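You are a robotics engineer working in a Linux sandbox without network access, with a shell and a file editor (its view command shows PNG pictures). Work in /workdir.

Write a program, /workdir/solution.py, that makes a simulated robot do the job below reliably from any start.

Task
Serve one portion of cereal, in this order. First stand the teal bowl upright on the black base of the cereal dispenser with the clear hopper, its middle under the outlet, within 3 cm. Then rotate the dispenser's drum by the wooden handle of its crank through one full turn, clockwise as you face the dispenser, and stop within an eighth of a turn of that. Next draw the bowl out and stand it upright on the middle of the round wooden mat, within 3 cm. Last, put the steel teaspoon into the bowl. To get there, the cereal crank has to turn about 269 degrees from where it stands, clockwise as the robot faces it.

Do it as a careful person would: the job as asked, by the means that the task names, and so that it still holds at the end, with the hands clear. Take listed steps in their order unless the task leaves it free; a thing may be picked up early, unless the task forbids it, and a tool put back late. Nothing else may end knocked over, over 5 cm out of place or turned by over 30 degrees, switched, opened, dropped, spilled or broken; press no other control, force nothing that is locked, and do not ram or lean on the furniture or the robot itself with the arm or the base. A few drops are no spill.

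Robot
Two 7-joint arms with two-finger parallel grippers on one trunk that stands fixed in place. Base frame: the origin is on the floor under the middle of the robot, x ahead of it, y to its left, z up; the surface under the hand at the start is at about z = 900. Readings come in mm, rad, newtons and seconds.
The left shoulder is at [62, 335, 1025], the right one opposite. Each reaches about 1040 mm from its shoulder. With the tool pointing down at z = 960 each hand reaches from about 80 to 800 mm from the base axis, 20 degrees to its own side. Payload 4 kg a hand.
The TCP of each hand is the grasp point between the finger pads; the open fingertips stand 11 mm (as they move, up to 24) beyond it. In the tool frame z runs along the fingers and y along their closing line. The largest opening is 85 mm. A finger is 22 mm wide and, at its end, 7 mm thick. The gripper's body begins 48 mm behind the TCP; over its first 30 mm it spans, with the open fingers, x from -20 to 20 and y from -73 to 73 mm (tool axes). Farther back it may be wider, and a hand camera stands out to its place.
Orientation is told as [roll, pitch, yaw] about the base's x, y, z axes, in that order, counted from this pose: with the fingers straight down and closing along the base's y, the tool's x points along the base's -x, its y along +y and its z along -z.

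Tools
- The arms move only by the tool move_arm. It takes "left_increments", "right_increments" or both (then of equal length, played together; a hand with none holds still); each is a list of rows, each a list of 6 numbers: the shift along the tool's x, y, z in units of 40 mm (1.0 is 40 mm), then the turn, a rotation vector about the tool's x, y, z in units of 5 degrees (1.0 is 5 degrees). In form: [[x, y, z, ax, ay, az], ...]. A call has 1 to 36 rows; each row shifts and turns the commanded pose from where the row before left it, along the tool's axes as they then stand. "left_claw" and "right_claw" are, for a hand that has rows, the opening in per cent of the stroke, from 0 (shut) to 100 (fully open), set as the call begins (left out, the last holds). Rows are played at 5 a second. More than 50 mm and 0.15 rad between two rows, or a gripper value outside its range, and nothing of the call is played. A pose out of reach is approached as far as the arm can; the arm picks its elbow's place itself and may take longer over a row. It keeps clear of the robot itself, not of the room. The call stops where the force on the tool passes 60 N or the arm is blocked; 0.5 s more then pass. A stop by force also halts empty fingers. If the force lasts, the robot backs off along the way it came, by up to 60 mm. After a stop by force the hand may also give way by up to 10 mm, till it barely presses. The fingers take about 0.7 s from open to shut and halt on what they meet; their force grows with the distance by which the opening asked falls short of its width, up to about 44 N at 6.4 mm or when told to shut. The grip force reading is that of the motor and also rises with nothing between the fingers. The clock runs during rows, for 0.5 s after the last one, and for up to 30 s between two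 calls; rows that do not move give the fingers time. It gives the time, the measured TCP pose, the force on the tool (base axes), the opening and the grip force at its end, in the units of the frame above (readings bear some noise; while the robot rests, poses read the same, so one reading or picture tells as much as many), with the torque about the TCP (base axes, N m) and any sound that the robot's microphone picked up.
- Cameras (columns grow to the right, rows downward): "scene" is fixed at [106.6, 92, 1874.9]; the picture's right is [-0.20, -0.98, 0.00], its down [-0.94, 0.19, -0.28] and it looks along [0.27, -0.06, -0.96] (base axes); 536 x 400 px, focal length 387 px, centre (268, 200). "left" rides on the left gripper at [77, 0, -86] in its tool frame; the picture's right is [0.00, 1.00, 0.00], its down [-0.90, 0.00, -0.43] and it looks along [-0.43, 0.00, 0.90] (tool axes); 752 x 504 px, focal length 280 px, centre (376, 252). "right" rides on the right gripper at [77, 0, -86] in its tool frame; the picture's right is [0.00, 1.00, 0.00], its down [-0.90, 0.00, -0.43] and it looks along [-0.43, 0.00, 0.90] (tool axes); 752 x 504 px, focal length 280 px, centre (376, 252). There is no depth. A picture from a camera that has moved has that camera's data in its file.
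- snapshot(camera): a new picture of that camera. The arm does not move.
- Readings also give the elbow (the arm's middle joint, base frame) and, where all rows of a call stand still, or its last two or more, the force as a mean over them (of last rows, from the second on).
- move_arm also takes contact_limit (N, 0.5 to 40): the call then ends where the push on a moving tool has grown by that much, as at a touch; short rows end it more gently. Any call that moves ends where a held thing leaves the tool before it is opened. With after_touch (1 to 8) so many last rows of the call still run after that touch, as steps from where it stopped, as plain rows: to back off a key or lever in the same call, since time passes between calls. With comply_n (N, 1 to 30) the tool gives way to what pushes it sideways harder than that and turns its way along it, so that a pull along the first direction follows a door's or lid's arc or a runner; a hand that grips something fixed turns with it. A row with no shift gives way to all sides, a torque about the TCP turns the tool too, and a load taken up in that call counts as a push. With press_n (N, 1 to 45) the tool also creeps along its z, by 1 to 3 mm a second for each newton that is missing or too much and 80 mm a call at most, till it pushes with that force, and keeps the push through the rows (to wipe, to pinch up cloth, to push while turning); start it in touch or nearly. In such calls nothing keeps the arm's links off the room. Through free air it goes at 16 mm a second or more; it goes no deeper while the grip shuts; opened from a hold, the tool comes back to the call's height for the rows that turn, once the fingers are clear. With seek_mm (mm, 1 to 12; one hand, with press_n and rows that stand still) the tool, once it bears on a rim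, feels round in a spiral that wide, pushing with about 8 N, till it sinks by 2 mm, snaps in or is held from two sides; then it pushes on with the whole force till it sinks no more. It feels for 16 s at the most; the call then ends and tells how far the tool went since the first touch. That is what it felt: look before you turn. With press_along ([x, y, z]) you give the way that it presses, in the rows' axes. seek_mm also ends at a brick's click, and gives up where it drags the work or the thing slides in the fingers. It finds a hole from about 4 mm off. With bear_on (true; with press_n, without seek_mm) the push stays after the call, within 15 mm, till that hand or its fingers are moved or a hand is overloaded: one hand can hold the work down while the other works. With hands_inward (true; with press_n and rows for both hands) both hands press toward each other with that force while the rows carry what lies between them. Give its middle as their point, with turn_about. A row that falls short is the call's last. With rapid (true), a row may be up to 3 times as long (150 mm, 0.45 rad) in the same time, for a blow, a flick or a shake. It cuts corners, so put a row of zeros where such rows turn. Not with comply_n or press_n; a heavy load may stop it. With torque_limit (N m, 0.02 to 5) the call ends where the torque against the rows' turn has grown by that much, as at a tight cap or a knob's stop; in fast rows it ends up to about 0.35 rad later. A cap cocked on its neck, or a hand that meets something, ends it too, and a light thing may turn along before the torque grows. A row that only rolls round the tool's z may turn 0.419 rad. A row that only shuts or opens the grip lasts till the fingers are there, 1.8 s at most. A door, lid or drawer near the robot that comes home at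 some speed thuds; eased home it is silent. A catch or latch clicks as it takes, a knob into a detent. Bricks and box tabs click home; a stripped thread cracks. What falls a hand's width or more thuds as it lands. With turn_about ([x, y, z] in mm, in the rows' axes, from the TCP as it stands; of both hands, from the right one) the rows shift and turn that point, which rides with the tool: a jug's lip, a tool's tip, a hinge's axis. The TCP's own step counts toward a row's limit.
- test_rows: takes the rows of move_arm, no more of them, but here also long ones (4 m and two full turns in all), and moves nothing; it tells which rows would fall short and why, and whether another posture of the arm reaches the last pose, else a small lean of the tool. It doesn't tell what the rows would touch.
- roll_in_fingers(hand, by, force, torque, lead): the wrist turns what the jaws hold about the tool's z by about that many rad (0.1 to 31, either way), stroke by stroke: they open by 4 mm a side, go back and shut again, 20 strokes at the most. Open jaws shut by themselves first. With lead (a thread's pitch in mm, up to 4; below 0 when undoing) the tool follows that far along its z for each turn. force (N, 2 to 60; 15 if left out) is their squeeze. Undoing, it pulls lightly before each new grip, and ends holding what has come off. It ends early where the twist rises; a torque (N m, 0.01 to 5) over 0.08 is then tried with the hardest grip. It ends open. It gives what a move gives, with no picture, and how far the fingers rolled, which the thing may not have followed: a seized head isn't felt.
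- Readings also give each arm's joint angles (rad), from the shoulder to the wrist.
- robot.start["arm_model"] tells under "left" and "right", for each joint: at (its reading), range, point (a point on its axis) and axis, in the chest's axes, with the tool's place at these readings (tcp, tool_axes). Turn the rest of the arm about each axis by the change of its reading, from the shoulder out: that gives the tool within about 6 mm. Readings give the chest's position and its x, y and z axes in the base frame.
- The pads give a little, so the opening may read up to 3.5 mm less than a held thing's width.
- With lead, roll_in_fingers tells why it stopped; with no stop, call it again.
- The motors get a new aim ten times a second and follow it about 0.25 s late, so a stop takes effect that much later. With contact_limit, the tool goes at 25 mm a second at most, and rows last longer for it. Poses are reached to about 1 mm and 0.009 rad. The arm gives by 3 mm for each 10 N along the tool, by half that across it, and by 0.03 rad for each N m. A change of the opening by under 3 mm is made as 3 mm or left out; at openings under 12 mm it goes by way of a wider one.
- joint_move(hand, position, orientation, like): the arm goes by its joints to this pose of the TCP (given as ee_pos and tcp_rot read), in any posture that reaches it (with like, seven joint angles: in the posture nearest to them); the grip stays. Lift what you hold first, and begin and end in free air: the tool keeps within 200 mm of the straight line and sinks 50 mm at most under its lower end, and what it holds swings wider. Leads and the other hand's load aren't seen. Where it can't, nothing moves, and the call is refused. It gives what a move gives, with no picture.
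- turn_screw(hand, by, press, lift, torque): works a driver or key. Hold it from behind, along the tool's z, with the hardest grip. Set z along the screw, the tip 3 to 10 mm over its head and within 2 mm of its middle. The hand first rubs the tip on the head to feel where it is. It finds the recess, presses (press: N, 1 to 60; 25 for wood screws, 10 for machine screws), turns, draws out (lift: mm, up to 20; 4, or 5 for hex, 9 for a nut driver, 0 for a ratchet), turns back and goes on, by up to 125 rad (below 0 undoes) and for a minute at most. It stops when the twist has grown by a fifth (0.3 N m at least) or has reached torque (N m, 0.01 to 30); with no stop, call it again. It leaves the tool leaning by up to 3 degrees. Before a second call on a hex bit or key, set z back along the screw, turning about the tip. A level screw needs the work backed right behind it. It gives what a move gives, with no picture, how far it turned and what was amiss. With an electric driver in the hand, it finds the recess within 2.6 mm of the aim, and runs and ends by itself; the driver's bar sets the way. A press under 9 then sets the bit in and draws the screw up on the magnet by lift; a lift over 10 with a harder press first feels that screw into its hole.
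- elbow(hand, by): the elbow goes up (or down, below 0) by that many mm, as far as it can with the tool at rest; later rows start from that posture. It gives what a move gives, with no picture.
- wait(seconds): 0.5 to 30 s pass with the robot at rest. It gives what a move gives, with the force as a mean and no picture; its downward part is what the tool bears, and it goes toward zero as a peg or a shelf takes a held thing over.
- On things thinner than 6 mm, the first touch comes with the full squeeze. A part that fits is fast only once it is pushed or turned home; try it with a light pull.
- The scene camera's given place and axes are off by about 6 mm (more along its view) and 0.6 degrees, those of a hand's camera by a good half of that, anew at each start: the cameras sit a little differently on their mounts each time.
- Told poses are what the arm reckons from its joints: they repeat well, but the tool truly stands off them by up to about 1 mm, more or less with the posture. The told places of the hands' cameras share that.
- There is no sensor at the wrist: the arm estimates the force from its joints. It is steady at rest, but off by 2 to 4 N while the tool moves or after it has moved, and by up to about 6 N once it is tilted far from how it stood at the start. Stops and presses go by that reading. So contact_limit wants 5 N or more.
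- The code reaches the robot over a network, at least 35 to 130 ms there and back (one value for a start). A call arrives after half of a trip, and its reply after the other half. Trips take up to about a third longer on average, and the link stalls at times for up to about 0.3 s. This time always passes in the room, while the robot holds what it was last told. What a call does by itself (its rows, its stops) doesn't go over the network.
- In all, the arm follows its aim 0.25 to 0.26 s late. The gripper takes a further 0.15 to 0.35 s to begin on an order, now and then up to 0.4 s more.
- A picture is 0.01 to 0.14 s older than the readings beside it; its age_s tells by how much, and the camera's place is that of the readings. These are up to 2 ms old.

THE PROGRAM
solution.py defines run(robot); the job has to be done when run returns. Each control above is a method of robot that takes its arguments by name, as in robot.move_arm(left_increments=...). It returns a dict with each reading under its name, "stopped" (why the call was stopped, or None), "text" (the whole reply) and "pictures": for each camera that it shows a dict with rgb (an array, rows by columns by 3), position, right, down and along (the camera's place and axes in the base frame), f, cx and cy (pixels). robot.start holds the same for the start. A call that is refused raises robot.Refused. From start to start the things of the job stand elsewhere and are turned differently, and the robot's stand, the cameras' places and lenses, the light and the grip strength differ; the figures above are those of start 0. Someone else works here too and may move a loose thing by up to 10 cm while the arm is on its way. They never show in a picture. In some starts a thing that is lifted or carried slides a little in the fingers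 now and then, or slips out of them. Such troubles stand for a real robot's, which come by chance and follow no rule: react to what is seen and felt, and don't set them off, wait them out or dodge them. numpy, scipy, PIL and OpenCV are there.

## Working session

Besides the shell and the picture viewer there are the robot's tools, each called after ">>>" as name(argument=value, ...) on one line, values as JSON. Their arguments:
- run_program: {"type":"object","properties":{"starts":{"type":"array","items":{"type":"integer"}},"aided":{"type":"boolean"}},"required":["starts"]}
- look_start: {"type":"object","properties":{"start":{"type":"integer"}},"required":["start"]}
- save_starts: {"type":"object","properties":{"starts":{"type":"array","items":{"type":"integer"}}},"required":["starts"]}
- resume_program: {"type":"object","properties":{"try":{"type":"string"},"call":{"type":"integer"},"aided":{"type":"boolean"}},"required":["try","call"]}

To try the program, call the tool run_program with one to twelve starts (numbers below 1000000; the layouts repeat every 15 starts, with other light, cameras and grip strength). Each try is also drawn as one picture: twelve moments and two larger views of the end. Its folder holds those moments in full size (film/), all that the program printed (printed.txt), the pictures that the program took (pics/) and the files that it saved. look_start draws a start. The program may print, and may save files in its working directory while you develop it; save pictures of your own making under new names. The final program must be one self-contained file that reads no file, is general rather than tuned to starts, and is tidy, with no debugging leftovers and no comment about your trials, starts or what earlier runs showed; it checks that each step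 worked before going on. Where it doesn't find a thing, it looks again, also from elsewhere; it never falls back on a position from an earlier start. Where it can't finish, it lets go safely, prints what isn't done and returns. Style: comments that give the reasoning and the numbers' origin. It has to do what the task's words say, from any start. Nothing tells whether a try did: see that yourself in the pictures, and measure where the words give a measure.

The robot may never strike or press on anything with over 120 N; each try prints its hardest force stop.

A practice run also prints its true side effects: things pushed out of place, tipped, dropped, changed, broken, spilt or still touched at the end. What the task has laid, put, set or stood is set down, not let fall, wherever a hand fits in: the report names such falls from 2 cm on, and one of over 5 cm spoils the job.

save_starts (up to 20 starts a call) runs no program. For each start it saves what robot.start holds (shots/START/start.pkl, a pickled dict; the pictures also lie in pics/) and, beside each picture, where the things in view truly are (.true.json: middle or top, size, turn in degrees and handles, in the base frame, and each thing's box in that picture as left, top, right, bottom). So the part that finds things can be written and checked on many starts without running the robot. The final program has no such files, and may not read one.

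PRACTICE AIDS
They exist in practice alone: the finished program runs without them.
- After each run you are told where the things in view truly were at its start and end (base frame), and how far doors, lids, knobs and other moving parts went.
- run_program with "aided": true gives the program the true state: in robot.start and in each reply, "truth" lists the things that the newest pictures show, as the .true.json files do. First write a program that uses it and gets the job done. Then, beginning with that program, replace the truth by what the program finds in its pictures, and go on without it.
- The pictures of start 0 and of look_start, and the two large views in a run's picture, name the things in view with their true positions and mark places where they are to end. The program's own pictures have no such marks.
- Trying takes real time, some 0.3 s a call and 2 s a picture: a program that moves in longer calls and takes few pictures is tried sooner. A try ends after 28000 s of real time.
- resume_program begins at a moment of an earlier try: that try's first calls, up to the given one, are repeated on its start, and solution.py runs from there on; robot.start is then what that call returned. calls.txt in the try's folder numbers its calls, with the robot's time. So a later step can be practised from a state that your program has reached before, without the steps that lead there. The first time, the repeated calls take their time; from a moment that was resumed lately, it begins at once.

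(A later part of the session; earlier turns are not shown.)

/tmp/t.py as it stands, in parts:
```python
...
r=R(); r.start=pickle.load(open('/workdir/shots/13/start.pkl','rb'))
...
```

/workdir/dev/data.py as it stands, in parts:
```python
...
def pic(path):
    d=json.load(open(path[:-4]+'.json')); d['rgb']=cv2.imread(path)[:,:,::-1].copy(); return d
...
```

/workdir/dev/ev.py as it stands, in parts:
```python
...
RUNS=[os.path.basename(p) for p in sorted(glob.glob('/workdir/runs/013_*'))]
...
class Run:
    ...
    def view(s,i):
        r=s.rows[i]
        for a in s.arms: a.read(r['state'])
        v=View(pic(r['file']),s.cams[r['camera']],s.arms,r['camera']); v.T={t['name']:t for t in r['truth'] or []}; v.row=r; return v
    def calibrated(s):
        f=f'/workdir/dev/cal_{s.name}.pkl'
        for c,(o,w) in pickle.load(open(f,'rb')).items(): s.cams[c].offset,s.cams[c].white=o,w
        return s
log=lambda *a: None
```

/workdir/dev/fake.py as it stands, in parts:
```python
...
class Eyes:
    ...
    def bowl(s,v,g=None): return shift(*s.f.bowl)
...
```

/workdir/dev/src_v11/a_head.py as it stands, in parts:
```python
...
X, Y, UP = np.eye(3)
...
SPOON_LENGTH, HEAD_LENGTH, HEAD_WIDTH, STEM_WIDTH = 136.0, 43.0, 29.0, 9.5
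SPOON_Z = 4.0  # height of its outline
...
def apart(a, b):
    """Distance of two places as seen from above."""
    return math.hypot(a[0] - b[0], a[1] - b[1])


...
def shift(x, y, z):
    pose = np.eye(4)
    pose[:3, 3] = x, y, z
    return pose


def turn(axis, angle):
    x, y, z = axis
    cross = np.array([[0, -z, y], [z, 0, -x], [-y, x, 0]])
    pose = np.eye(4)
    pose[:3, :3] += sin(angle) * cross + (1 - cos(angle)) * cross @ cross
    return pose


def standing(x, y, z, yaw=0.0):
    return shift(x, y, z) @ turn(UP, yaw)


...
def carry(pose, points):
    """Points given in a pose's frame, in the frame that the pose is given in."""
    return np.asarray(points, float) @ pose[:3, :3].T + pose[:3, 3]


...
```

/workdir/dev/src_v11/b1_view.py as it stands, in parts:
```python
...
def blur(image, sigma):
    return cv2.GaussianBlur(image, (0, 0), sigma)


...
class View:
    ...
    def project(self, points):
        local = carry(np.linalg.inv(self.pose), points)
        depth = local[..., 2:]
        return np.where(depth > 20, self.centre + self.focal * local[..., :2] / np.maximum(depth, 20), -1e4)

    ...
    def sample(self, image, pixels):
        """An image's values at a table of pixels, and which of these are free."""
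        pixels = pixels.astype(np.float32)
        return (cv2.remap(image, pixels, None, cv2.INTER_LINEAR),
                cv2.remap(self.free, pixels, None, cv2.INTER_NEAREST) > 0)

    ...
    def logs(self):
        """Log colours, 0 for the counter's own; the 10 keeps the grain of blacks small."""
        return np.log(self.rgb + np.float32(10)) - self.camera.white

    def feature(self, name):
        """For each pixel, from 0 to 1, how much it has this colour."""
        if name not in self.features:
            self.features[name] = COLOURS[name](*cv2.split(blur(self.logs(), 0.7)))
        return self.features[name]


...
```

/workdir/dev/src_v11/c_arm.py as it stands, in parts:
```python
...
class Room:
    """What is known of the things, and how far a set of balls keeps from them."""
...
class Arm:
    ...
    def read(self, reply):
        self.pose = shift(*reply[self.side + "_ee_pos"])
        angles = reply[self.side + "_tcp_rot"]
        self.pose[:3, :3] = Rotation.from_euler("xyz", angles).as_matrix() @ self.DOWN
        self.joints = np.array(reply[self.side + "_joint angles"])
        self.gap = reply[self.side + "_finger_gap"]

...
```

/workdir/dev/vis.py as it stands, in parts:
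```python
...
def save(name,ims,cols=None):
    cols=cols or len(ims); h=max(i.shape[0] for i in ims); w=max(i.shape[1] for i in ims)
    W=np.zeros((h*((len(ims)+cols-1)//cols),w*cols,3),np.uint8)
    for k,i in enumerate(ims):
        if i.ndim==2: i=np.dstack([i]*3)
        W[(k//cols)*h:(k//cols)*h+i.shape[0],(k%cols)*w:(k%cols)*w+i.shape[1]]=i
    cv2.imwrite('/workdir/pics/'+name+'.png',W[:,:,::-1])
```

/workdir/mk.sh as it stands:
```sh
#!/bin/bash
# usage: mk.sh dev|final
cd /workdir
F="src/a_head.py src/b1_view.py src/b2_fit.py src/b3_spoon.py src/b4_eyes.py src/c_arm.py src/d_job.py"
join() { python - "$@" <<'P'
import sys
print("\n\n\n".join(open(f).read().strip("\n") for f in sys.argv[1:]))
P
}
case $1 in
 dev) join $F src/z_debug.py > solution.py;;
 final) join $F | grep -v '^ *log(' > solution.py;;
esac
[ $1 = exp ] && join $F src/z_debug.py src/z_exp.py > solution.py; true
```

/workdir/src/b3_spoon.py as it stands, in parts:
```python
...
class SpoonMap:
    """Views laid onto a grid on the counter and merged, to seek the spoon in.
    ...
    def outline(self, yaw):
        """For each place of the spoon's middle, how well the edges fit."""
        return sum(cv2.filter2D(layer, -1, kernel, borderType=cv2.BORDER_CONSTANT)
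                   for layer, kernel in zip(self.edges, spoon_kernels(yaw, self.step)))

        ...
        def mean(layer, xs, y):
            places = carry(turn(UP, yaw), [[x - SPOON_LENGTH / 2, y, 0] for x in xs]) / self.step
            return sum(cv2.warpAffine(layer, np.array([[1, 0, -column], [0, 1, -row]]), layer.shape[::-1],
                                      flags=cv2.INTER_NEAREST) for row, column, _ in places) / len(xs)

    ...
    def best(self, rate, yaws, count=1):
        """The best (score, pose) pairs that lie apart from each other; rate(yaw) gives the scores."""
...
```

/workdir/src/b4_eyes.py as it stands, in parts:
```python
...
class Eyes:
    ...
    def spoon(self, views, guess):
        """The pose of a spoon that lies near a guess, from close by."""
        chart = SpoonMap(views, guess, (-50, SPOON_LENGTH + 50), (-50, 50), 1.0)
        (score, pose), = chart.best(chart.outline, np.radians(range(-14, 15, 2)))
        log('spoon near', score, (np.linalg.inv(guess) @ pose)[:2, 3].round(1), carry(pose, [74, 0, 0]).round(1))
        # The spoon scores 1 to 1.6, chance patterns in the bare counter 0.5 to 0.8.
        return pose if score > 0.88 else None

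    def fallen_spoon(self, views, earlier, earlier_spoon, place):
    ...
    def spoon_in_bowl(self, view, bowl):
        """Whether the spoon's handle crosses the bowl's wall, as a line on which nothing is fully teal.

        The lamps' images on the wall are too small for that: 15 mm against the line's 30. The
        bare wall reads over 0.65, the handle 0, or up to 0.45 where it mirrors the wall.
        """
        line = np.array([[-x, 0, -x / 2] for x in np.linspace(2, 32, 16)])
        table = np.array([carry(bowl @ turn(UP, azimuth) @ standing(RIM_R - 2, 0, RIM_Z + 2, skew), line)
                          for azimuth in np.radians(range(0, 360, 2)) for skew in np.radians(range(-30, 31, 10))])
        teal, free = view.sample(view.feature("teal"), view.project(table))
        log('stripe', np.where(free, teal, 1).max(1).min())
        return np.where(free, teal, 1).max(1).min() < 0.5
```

View /workdir/runs/015_start93/film.png

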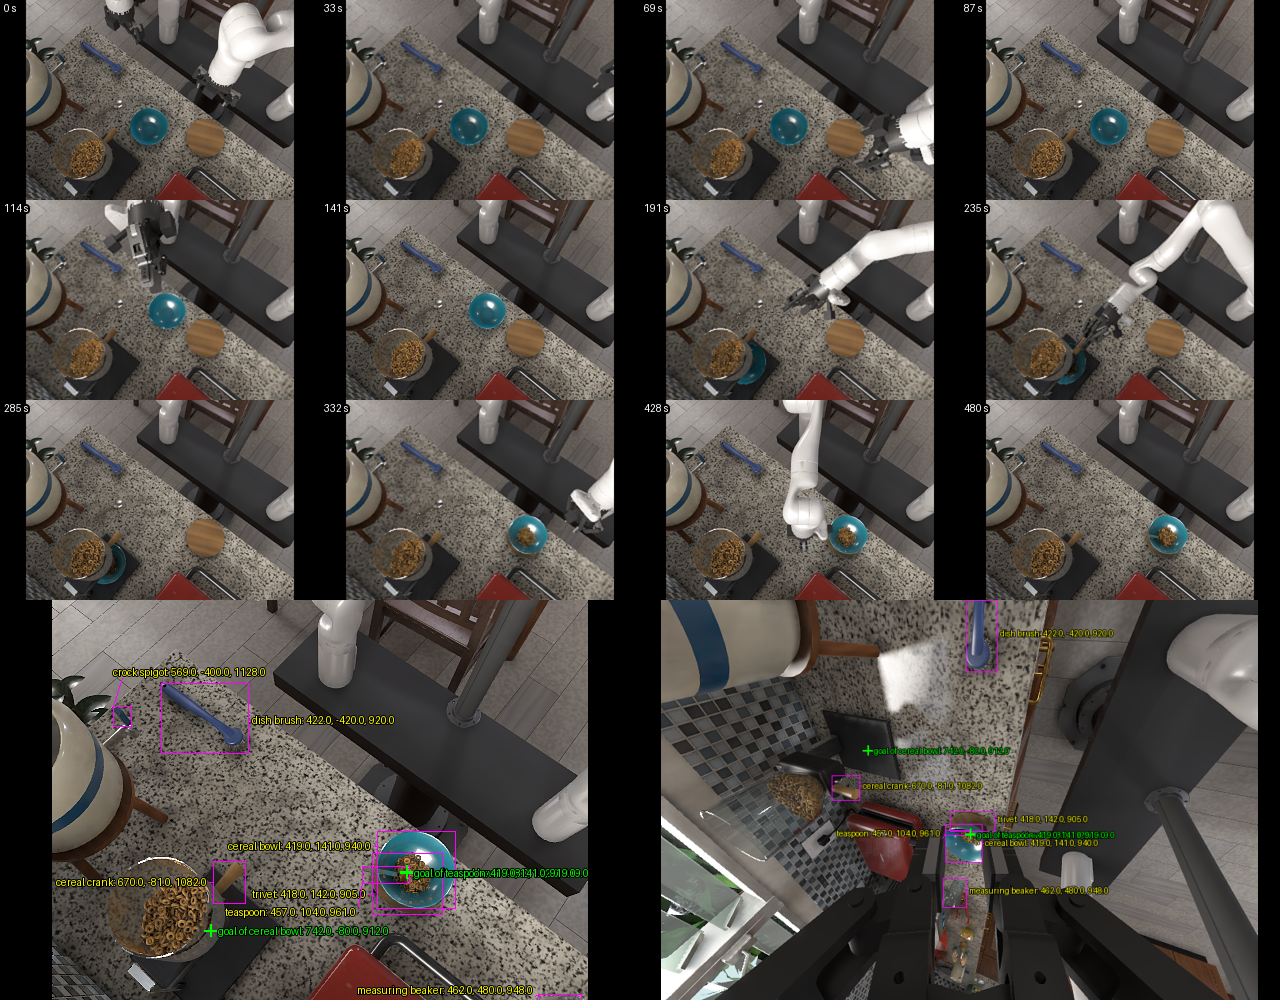

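```bash
cd /workdir; df -h . | tail -1; cut -c1-200 runs/015_start99/log.txt | sed 's/ real [0-9]*//' | sed -n 76,100p | grep -v "^fit"; cat dev/t_cal.py dev/t_in.py; sed -n 257,262p runs/015_start96/log.txt | cut -c1-200; ls runs/015_start96/pics | sed -n 55,75p | tr '\n' ' '
```

```text
/dev/vda        252G  3.5G   78G   5% /
47 snap right
48 move_arm bowl_under_outlet move_bowl right t 114.1 [384.7, -36.2, 964.0] F [4.5, 1.2, -4.0] gap 5.5 q [1.0, 0.5, -0.3, 1.8, -2.3, -1.2, -0.7]  
49 snap right
held [448.4 -75.3 954.9] 15.249660516855876
50 snap left
51 snap right
52 snap scene
53 move_arm bowl_under_outlet move_bowl right t 118.0 [552.6, -38.5, 966.4] F [1.1, 0.2, -5.2] gap 5.5 q [0.8, 0.6, -0.2, 1.5, -2.2, -1.1, -0.4]  
54 snap right
held [618.4 -76.2 957.6] 16.503253070396042
55 move_arm bowl_under_outlet move_bowl right t 119.2 [551.9, -36.7, 965.3] F [1.1, 0.0, -3.0] gap 5.5 q [0.8, 0.6, -0.2, 1.5, -2.2, -1.2, -0.4]  
56 move_arm move_bowl set_down right t 121.0 [551.4, -37.7, 956.9] F [3.1, 1.4, -3.9] gap 5.5 q [0.8, 0.6, -0.2, 1.5, -2.2, -1.1, -0.4]  stopped in row 6 (right hand): the force on the tool c
57 move_arm set_down fingers right t 123.3 [551.5, -37.8, 957.2] F [2.2, -1.1, -0.5] gap 29.9 q [0.8, 0.6, -0.2, 1.5, -2.2, -1.1, -0.4]  
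58 move_arm bowl_under_outlet move_bowl right t 124.5 [563.3, -43.5, 967.4] F [1.1, 0.6, -2.3] gap 29.9 q [0.7, 0.6, -0.2, 1.5, -2.2, -1.1, -0.3]  
59 move_arm move_bowl withdraw right t 125.8 [541.8, -31.0, 996.2] F [1.3, -1.2, -1.4] gap 29.9 q [0.8, 0.6, -0.2, 1.5, -2.2, -1.2, -0.3]  
way 0 75 75
60 move_arm begin swing right t 127.6 [507.8, 4.1, 1030.9] F [3.5, -0.4, -0.1] gap 29.9 q [0.9, 0.6, -0.3, 1.4, -2.3, -1.3, -0.3]  
61 joint_move begin swing right t 130.3 [632.6, 117.5, 1179.9] F [3.3, -1.5, -1.9] gap 29.9 q [0.6, 0.5, -0.4, 1.3, -2.0, -0.7, -0.5] dq 0.01 
62 joint_move begin swing right t 132.8 [614.4, 181.1, 1384.5] F [1.8, -2.8, -2.5] gap 29.9 q [0.4, 0.4, -0.5, 1.3, -1.7, -0.1, -0.6] dq 0.04 
63 joint_move begin swing right t 135.4 [473.4, 190.2, 1494.1] F [1.6, -4.7, -2.0] gap 29.9 q [0.1, 0.3, -0.7, 1.3, -1.4, 0.5, -0.7] dq 0.01 
from ev import *
for n in (sys.argv[1:] or RUNS):
    r=Run(n); V=[r.view(i) for i in range(min(7,len(r.rows)))]
    top=calibrate(V,900.)
    print(n,len(V),'top %.1f'%top,*[k.offset[:3,3].round(1) for k in r.cams.values()])
    pickle.dump({c:(k.offset,k.white) for c,k in r.cams.items()},open(f'/workdir/dev/cal_{n}.pkl','wb'))
from ev import *
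import ast,re
def stats(view,bowl):
    line=np.array([[[-x,y,-x/2] for x in np.linspace(2,32,16)] for y in (0,-11,11)]).reshape(-1,3)
    table=np.array([carry(bowl@turn(UP,a)@standing(RIM_R-2,0,RIM_Z+2,sk),line) for a in np.radians(range(0,360,2)) for sk in np.radians(range(-30,31,10))])
    r,g,b=cv2.split(blur(view.logs(),.7)); P=view.project(table)
    T,free=view.sample(2*g-r-b,P); T=T.reshape(-1,3,16); ok=free.reshape(-1,3,16).all((1,2))
    teal=view.sample(view.feature('teal'),P)[0].reshape(-1,3,16)[ok,0]; T=T[ok]
    c=T[:,1:].min(1)-T[:,0]; rel=T[:,0]/np.median(T)
    return teal.max(1).min(),teal.mean(1).min(),np.sort(c,1)[:,2].max(),rel.max(1).min(),np.median(T)
out={True:[],False:[]}
for n in sys.argv[1:] or RUNS:
    r=Run(n).calibrated(); L=open(f'/workdir/runs/{n}/log.txt').read().split('\n'); byn={x['n']:i for i,x in enumerate(r.rows)}; i=None
    for l in L:
        m=re.match(r'(\d+) snap',l)
        if m: i=byn.get(int(m[1]))
        if l.startswith('stripe') and i is not None:
            v=r.view(i); b=Eyes(None,Room(),[]).bowl([v])
            if b is None: continue
            t=v.T.get('teaspoon'); inside=bool(t and t['foot_top_z'][1]>950) if v.T else True
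            out[inside].append(stats(v,b))
np.set_printoptions(precision=2,suppress=True)
print('in\n',np.array(out[True])); o=np.array(out[False]); 
if len(o): print('out',len(o),'\n',o.min(0),'\n',np.median(o,0),'\n',o.max(0))
166 move_arm begin fingers left t 399.4 real 894 [408.5, -165.7, 1024.4] F [-0.4, -1.2, 1.2] gap 26.7 q [1.2, 0.8, -0.2, 0.9, 0.8, 1.6, 1.3]  
167 move_arm serve_spoon begin left t 401.4 real 899 [467.4, -166.1, 1025.0] F [0.3, 0.3, -0.8] gap 26.7 q [1.1, 0.9, -0.2, 0.8, 0.8, 1.6, 1.4]  
serve left [[-199, -190, -105], [-250, -18, -88]]
168 snap left
spoon near 1.1898289763671843 [42.  -3.4] [ 479.2 -158.7  900. ]
TROUBLE the spoon is not where it was seen
109_scene.json 109_scene.png 125_left.json 125_left.png 133_right.json 133_right.png 139_left.json 139_left.png 140_right.json 140_right.png 141_scene.json 141_scene.png 142_left.json 142_left.png 143_right.json 143_right.png 144_scene.json 144_scene.png 150_left.json 150_left.png 153_left.json 
```

```bash
cd /workdir/dev; (python t_cal.py $(cd ../runs; ls -d 015_start9[0-5]) >/dev/null & python t_cal.py $(cd ../runs; ls -d 015_start9[6-9] 015_start10*) > /dev/null; wait); grep -h "check the outlet" ../runs/015*/log.txt | awk '{printf "%s ",$(NF-1)}'; echo; cat > t_v.py <<'E'
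from ev import *
import re
ims=[]
for spec in sys.argv[1:]:
    n,k=spec.split(':'); r=Run(n); row=[x for x in r.rows if x['n']==int(k)][0]; ims.append(pic(row['file'])['rgb'])
save('m',ims,2)
E
grep -B3 "^stripe" ../runs/015_start93/log.txt | cut -c1-60;  grep -B12 "^stripe" ../runs/015_start93/log.txt | grep snap; grep -B1 "spoon near 0.9" ../runs/015_start100/log.txt | cut -c1-60
```

```text
6 8 13 10 7 6 6 7 8 8 5 21 7 
fit teal [100.] [0.83] [-0.31  1.39  2.5   0.05 -0.01  0.  ]
fit teal [95.] [0.79] [-0.62  1.46  4.19  0.02 -0.    0.  ]
check the mat's middle [419.5 142.5 909.2] [417.5 140.9 910.
stripe 0.4851329
213 snap left
171 snap right
spoon near 0.9301970972874687 [ 1.  -3.4] [ 434.6 -236.   90
--
173 snap right
spoon near 0.9591437824325959 [-0.  0.] [ 434.6 -236.   900.
```

```bash
cd /workdir/dev; python t_v.py 015_start96:168 015_start93:213 015_start100:171 015_start100:173
```

```text
(no output)
```

View /workdir/pics/m.png

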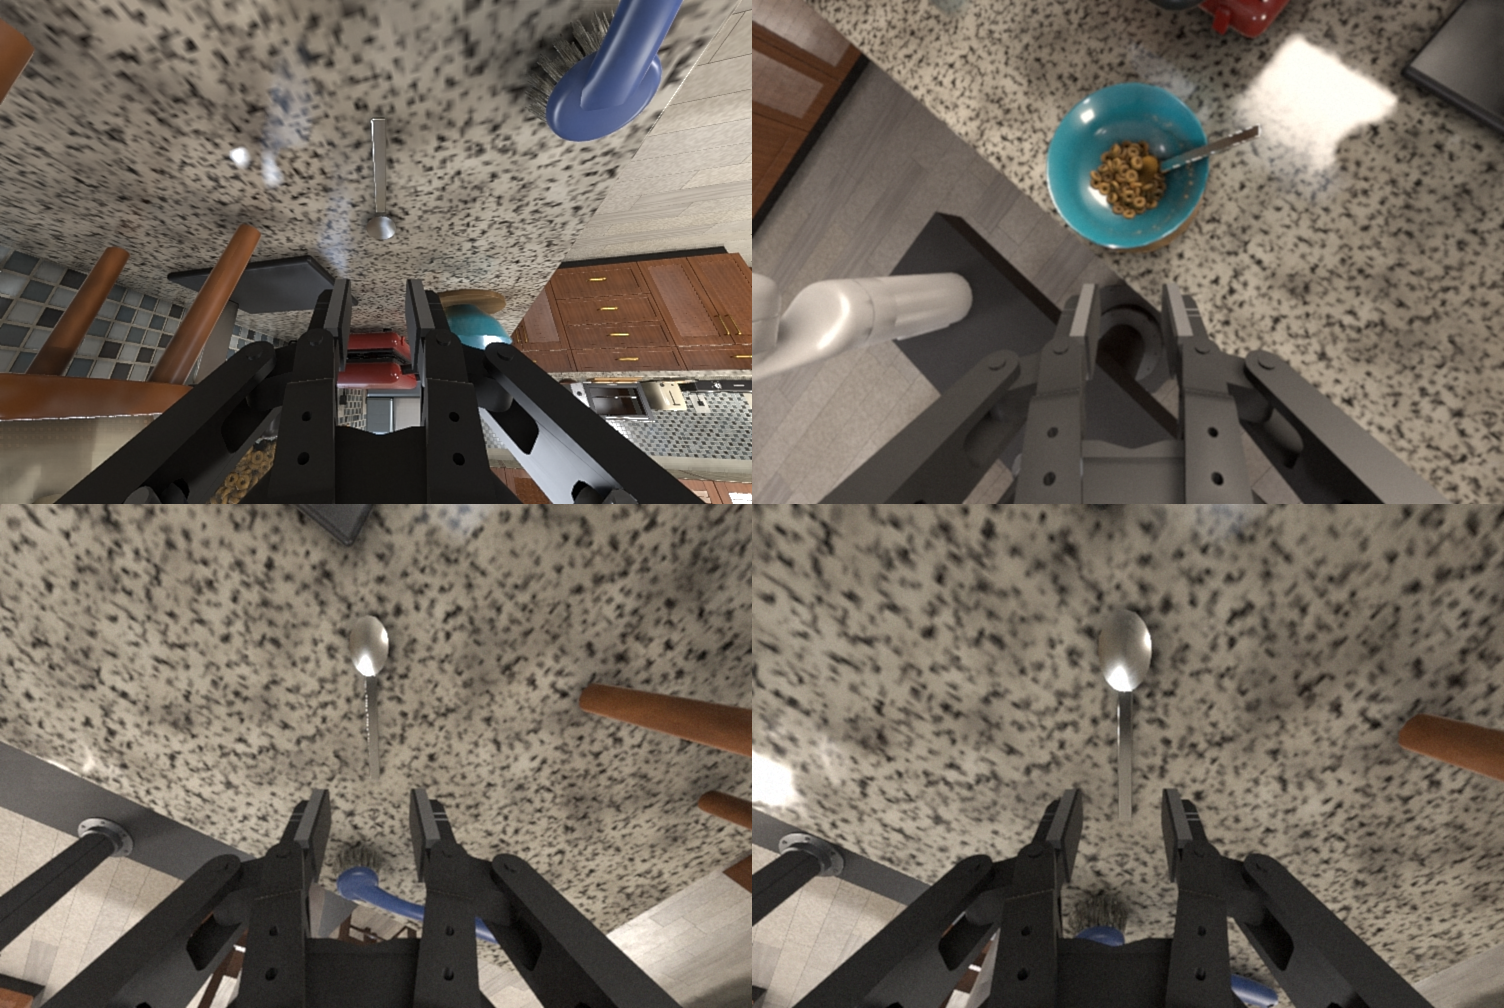

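```bash
cd /workdir/dev; cat > t_in.py <<'E'
from ev import *
import ast,re
def stats(view,bowl):
    line=np.array([[[-x,y,-x/2] for x in np.linspace(2,32,16)] for y in (0,-11,11)]).reshape(-1,3)
    table=np.array([carry(bowl@turn(UP,a)@standing(RIM_R-2,0,RIM_Z+2,sk),line) for a in np.radians(range(0,360,2)) for sk in np.radians(range(-30,31,10))])
    r,g,b=cv2.split(blur(view.logs(),.7)); P=view.project(table)
    T,free=view.sample(2*g-r-b,P); T=T.reshape(-1,3,16); ok=free.reshape(-1,3,16).all((1,2))
    G=view.sample(g-r,P)[0].reshape(-1,3,16)[ok]
    teal=view.sample(view.feature('teal'),P)[0].reshape(-1,3,16)[ok,0]; T=T[ok]
    c=T[:,1:].min(1)-T[:,0]; rel=T[:,0]/np.median(T); d=G[:,1:].min(1)-G[:,0]
    return teal.max(1).min(),teal.mean(1).min(),np.sort(c,1)[:,2].max(),rel.max(1).min(),np.sort(d,1)[:,2].max()/np.median(G),(G[:,0]/np.median(G)).max(1).min(),np.sort(G[:,0]/np.median(G),1)[:,-3].min(),np.median(T)
out={True:[],False:[]}
for n in sys.argv[1:] or RUNS:
    r=Run(n).calibrated(); L=open(f'/workdir/runs/{n}/log.txt').read().split('\n'); byn={x['n']:i for i,x in enumerate(r.rows)}; i=None
    for l in L:
        m=re.match(r'(\d+) snap',l)
        if m: i=byn.get(int(m[1]))
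        if l.startswith('stripe') and i is not None:
            v=r.view(i); b=Eyes(None,Room(),[]).bowl([v])
            if b is None: continue
            t=v.T.get('teaspoon'); inside=bool(t and t['foot_top_z'][1]>950) if v.T else float(l.split()[1])<.5
            out[inside].append(stats(v,b))
np.set_printoptions(precision=2,suppress=True)
o=np.array(out[True]); print('in',len(o),'\n',o[np.argsort(-o[:,0])[:5]],'\n',o.min(0),'\n',o.max(0)); o=np.array(out[False]); 
if len(o): print('out',len(o),'\n',o.min(0),'\n',np.median(o,0),'\n',o.max(0))
E
python t_in.py $(cd ../runs; ls -d 013_* 014_* 015_*) &
cat > t_near.py <<'E'
from ev import *
rng=np.random.default_rng(0); R=[]
for n in sys.argv[1:]:
    r=Run(n).calibrated(); idx=[i for i,x in enumerate(r.rows) if 'aim_at_spoon' in x['who']]; prev=None
    for i in idx:
        v=r.view(i); t=v.T.get('teaspoon'); views=[v] if prev!=i-1 else [r.view(i-1),v]; prev=i
        if not t or abs(t['centre'][2]-903)>2: continue
        true=standing(*t['centre'][:2],900,radians(t['yaw']+180))@shift(-74,0,0)
        if not (abs(v.project(carry(true,[74,0,0]))-[376,200])<[60,150]).all(): continue
        row=[]
        for g in (true@standing(*rng.normal(0,3,2),0,rng.normal(0,.04)),true@shift(0,55,0),true@shift(0,-55,0),true@shift(60,0,0),true@shift(-60,0,0)):
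            chart=SpoonMap(views,g,(-50,SPOON_LENGTH+50),(-50,50),1.0); d=np.linalg.norm(chart.grid[...,:2]-[SPOON_LENGTH/2,0],axis=2)
            (s,p),=chart.best(lambda y:chart.outline(y)-d/100,np.radians(range(-14,15,2)))
            row+=[s if apart(p[:3,3],g[:3,3])<20 else 0]
            if len(row)==1: row+=[apart(carry(p,[74,0,0]),t['centre'])]
        R.append(row)
R=np.array(R); np.set_printoptions(precision=2,suppress=True); print(len(R)); print(np.percentile(R,[0,5,50,90,100],axis=0))
E
python t_near.py $(cd ../runs; ls -d 013_* 014_*); wait
```

```text
in 18 
 [[ 0.49  0.12  0.08  0.63  0.1   0.66  0.51  0.55]
 [ 0.38  0.16  0.18  0.55  0.36  0.61  0.53  0.52]
 [ 0.37  0.1   0.16  0.54  0.35  0.5   0.47  0.53]
 [ 0.    0.    0.44 -0.01  0.71  0.08  0.08  0.57]
 [ 0.    0.    0.14  0.07  0.31  0.02  0.01  0.56]] 
 [ 0.    0.    0.08 -0.05  0.04 -0.13 -0.16  0.51] 
 [0.49 0.16 0.48 0.63 0.86 0.66 0.53 0.59]
out 123 
 [ 0.62  0.26 -0.03  0.71 -0.04  0.79  0.6   0.49] 
 [0.9  0.34 0.04 0.95 0.06 0.97 0.83 0.58] 
 [1.   0.49 0.11 1.18 0.16 1.13 0.99 0.62]
116
[[ 0.91  0.11  0.    0.    0.    0.  ]
 [ 0.99  0.33  0.    0.    0.    0.  ]
 [ 1.27  1.39  0.27  0.28  0.    0.  ]
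 [ 1.52  2.74  0.46  0.48  0.71  0.72]
 [ 1.77 11.01  0.67  0.91  1.06  1.06]]
```

```bash
cd /workdir/dev; sed -i 's|^    return teal.max(1).min().*|    return teal.max(1).min(),teal.mean(1).min(),np.sqrt((teal**2).mean(1)).min(),((teal**4).mean(1)**.25).min(),(teal.max(1)+2*teal.mean(1)).min(),np.sort(teal,1)[:,-3].min()|' t_in.py; python t_in.py $(cd ../runs; ls -d 013_* 014_* 015_*)
```

```text
in 18 
 [[0.49 0.12 0.22 0.31 0.79 0.32]
 [0.38 0.16 0.21 0.25 0.7  0.29]
 [0.37 0.1  0.16 0.22 0.57 0.26]
 [0.   0.   0.   0.   0.   0.  ]
 [0.   0.   0.   0.   0.   0.  ]] 
 [0. 0. 0. 0. 0. 0.] 
 [0.49 0.16 0.22 0.31 0.79 0.32]
out 123 
 [0.62 0.26 0.36 0.43 1.18 0.44] 
 [0.9  0.34 0.47 0.58 1.62 0.7 ] 
 [1.   0.49 0.61 0.76 1.99 0.99]
```

```bash
cd /workdir; python - <<'E'
def sub(f,a,b):
    s=open(f).read(); assert s.count(a)==1,(f,a,s.count(a)); open(f,'w').write(s.replace(a,b))
f='src/b4_eyes.py'
sub(f,'''        (score, pose), = chart.best(chart.outline, np.radians(range(-14, 15, 2)))
''','''        # The outline alone may slide along the handle, so of two like fits the nearer is taken.
        off = np.linalg.norm(chart.grid - [SPOON_LENGTH / 2, 0, SPOON_Z], axis=2)
        (score, pose), = chart.best(lambda yaw: chart.outline(yaw) - off / 100, np.radians(range(-14, 15, 2)))
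''')
sub(f,'''        # The spoon scores 1 to 1.6, chance patterns in the bare counter 0.5 to 0.8.
        return pose if score > 0.88 else None
''','''        # The spoon scores 0.9 to 1.7, chance patterns in the bare counter up to 0.7.
        return pose if score > 0.75 else None
''')
sub(f,'''        """Whether the spoon's handle crosses the bowl's wall, as a line on which nothing is fully teal.

        The lamps' images on the wall are too small for that: 15 mm against the line's 30. The
        bare wall reads over 0.65, the handle 0, or up to 0.45 where it mirrors the wall.
        """''','''        """Whether the spoon's handle crosses the bowl's wall, as a line with hardly any teal on it.

        A lamp's image on the wall is too small for that: 15 mm against the line's 30. Lines through
        one read over 0.35 (root mean square), the handle 0, or up to 0.22 where it mirrors the wall.
        """''')
sub(f,'''        log('stripe', np.where(free, teal, 1).max(1).min())
        return np.where(free, teal, 1).max(1).min() < 0.5
''','''        log('stripe', np.sqrt(np.mean(np.where(free, teal, 1) ** 2, axis=1)).min())
        return np.sqrt(np.mean(np.where(free, teal, 1) ** 2, axis=1)).min() < 0.29
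''')
E
./mk.sh dev; python dev/fake.py 0 | cut -c1-100; for n in 95 101; do grep -B2 -A1 "left the tool" runs/015_start$n/log.txt | grep "move_arm" | cut -c1-130;  grep "^serve\|candidates" runs/015_start$n/log.txt | cut -c1-140; done
cat > dev/rep.py <<'E'
"""Margins of a batch: lowest scores, largest forces."""
import sys,glob,re,numpy as np
for d in sorted(glob.glob(f'/workdir/runs/{sys.argv[1]}_*'),key=lambda p:int(p.split('start')[-1])):
    L=open(d+'/log.txt').read().split('\n'); F=[]
    for l in L:
        m=re.match(r'(\d+) (\w+) (\w+) (\w+) .* F \[(.*?)\]',l)
        if m: F.append((round(np.linalg.norm(eval(m[5]))),m[1],m[3],m[4]))
    g=lambda k,i:[l.split()[i] for l in L if l.startswith(k)]
    print(d.split('start')[-1],'F',max(F),'out',g('check the outlet',-2),'mat',g('check the mat',-2)[-1:],'near',[s[:4] for s in g('spoon near',2)],'stripe',[s[:4] for s in g('stripe',1)],'crank',[l.split('[')[-1].strip(' ]').split()[-1] for l in L if l.startswith('dispenser')])
E
python dev/rep.py 015
```

```text
== 0 Done.
   5 s 77 swings [44, 45, 45, 45] ['4 39 66', '6 32 63', '4 36 65', '1 46 61'] ['serve left [[-231, 
191 move_arm grasp_spoon fingers left t 429.7 real 1022 [235.6, -198.7, 924.1] F [-0.1, -0.4, 2.6] gap 9.7 q [1.2, 0.7, -0.1, 1.3,
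192 move_arm move_spoon go left t 432.0 real 1029 [236.8, -198.1, 967.1] F [0.4, -0.3, -0.8] gap 9.7 q [1.2, 0.7, -0.1, 1.2, 0.1, 
193 move_arm move_spoon go left t 435.2 real 1038 [269.7, 69.7, 969.9] F [0.8, -0.5, -1.0] gap 0.0 q [0.8, 0.2, -0.0, 2.0, 0.0, 1.
194 move_arm move_spoon fingers left t 437.4 real 1043 [269.6, 69.3, 969.8] F [0.7, -0.6, -1.0] gap 20.0 q [0.8, 0.2, -0.0, 2.0, 0
195 move_arm move_spoon withdraw left t 438.8 real 1046 [269.1, 70.0, 1008.3] F [1.0, -1.1, -0.3] gap 20.0 q [0.8, 0.1, -0.1, 1.9,
candidates (0.96, [238.0, -195.0], True) (0.68, [231.0, -105.0], True) (0.57, [303.0, -164.0], True)
serve left [[-362, -122, -120], [-317, 226, -90]]
candidates (1.62, [261.0, 26.0], True) (0.9, [263.0, 28.0], False) (0.89, [288.0, 130.0], True)
serve left [[-338, 98, -100], [-316, 227, -90]]
178 move_arm grasp_spoon fingers right t 384.0 real 881 [370.7, -173.7, 924.3] F [0.4, 1.0, 5.4] gap 9.6 q [0.2, 0.3, -0.4, 2.0, 0
179 move_arm move_spoon go right t 386.3 real 888 [369.6, -174.5, 967.3] F [-0.5, 1.4, -0.2] gap 9.6 q [0.1, 0.2, -0.4, 1.9, 0.1, 
180 move_arm move_spoon go right t 387.6 real 891 [387.8, -154.8, 968.6] F [-0.3, 0.5, 1.5] gap 0.0 q [0.2, 0.3, -0.3, 1.8, 0.1, 1
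181 move_arm move_spoon fingers right t 389.7 real 896 [387.7, -154.9, 968.8] F [-0.1, 0.6, 1.5] gap 20.0 q [0.2, 0.3, -0.3, 1.8, 
182 move_arm move_spoon withdraw right t 391.1 real 899 [387.2, -154.8, 1006.0] F [-0.2, 1.2, 0.8] gap 20.0 q [0.2, 0.2, -0.3, 1.8
candidates (1.45, [369.0, -178.0], True) (0.74, [391.0, -284.0], True) (0.52, [364.0, -382.0], True)
serve right [[-342, -16, 90], [-203, 134, -59]]
candidates (1.59, [374.0, -172.0], True) (0.73, [391.0, -284.0], True) (0.28, [357.0, -377.0], True)
serve right [[-337, -10, 85], [-204, 134, -59]]
90 F (5, '20', 'begin', 'swing') out ['13'] mat ['12'] near ['1.20', '1.19'] stripe ['0.0'] crank ['91.6', '91.6', '3.524e+02', '3.519e+02']
91 F (6, '95', 'run', 'turn_crank') out ['10'] mat ['4'] near ['1.67', '1.57', '1.27', '1.24'] stripe ['0.92', '0.0'] crank ['91.9', '89.8', '-8.', '-9.1']
92 F (5, '88', 'run', 'turn_crank') out ['7'] mat ['12'] near ['1.57', '1.54', '1.62', '1.57', '1.31', '1.29'] stripe ['0.97', '0.94', '0.0'] crank ['92.9', '89.5', '3.5', '1.8']
93 F (7, '197', 'grasp_spoon', 'fingers') out ['6'] mat ['3'] near ['1.35', '1.27'] stripe ['0.48'] crank ['92.5', '92.9', '91.5', '1.8', '361.7']
94 F (6, '57', 'bowl_under_outlet', 'move_bowl') out ['6'] mat ['7'] near ['1.08', '1.02'] stripe ['0.0'] crank ['95.', '91.1', '2.1', '1.9']
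95 F (6, '96', 'run', 'turn_crank') out ['7'] mat ['1'] near ['1.40', '1.42', '1.72', '1.69'] stripe ['0.78', '0.0'] crank ['92.6', '92.', '2.1', '-1.4']
96 F (10, '88', 'run', 'turn_crank') out ['8'] mat ['3'] near ['1.18', '0.61', '1.28', '1.20'] stripe ['0.99', '0.73', '0.0'] crank ['87.8', '87.8', '5.1', '2.8']
97 F (6, '229', 'grasp_spoon', 'fingers') out ['8'] mat ['9'] near ['1.48', '1.50'] stripe ['0.0'] crank ['93.4', '95.1', '92.3', '3.6', '2.9']
98 F (9, '100', 'run', 'turn_crank') out ['5'] mat ['2'] near ['1.34', '1.20'] stripe ['0.0'] crank ['92.3', '91.5', '1.6', '2.1']
99 F (6, '48', 'bowl_under_outlet', 'move_bowl') out ['21', '7'] mat ['1'] near ['1.74', '1.57'] stripe ['0.0'] crank ['91.6', '92.', '91.8', '91.7', '5.5', '4.5']
100 F (7, '177', 'grasp_spoon', 'fingers') out ['6'] mat ['2'] near ['0.93', '0.95', '1.47', '1.32'] stripe ['0.90', '0.0'] crank ['93.', '91.9', '3.584e+02', '358.']
101 F (8, '217', 'grasp_spoon', 'fingers') out ['8'] mat ['2'] near ['1.55', '1.53', '1.30', '1.31'] stripe ['0.97', '0.0'] crank ['92.1', '90.9', '3.6e+02', '359.8']
```

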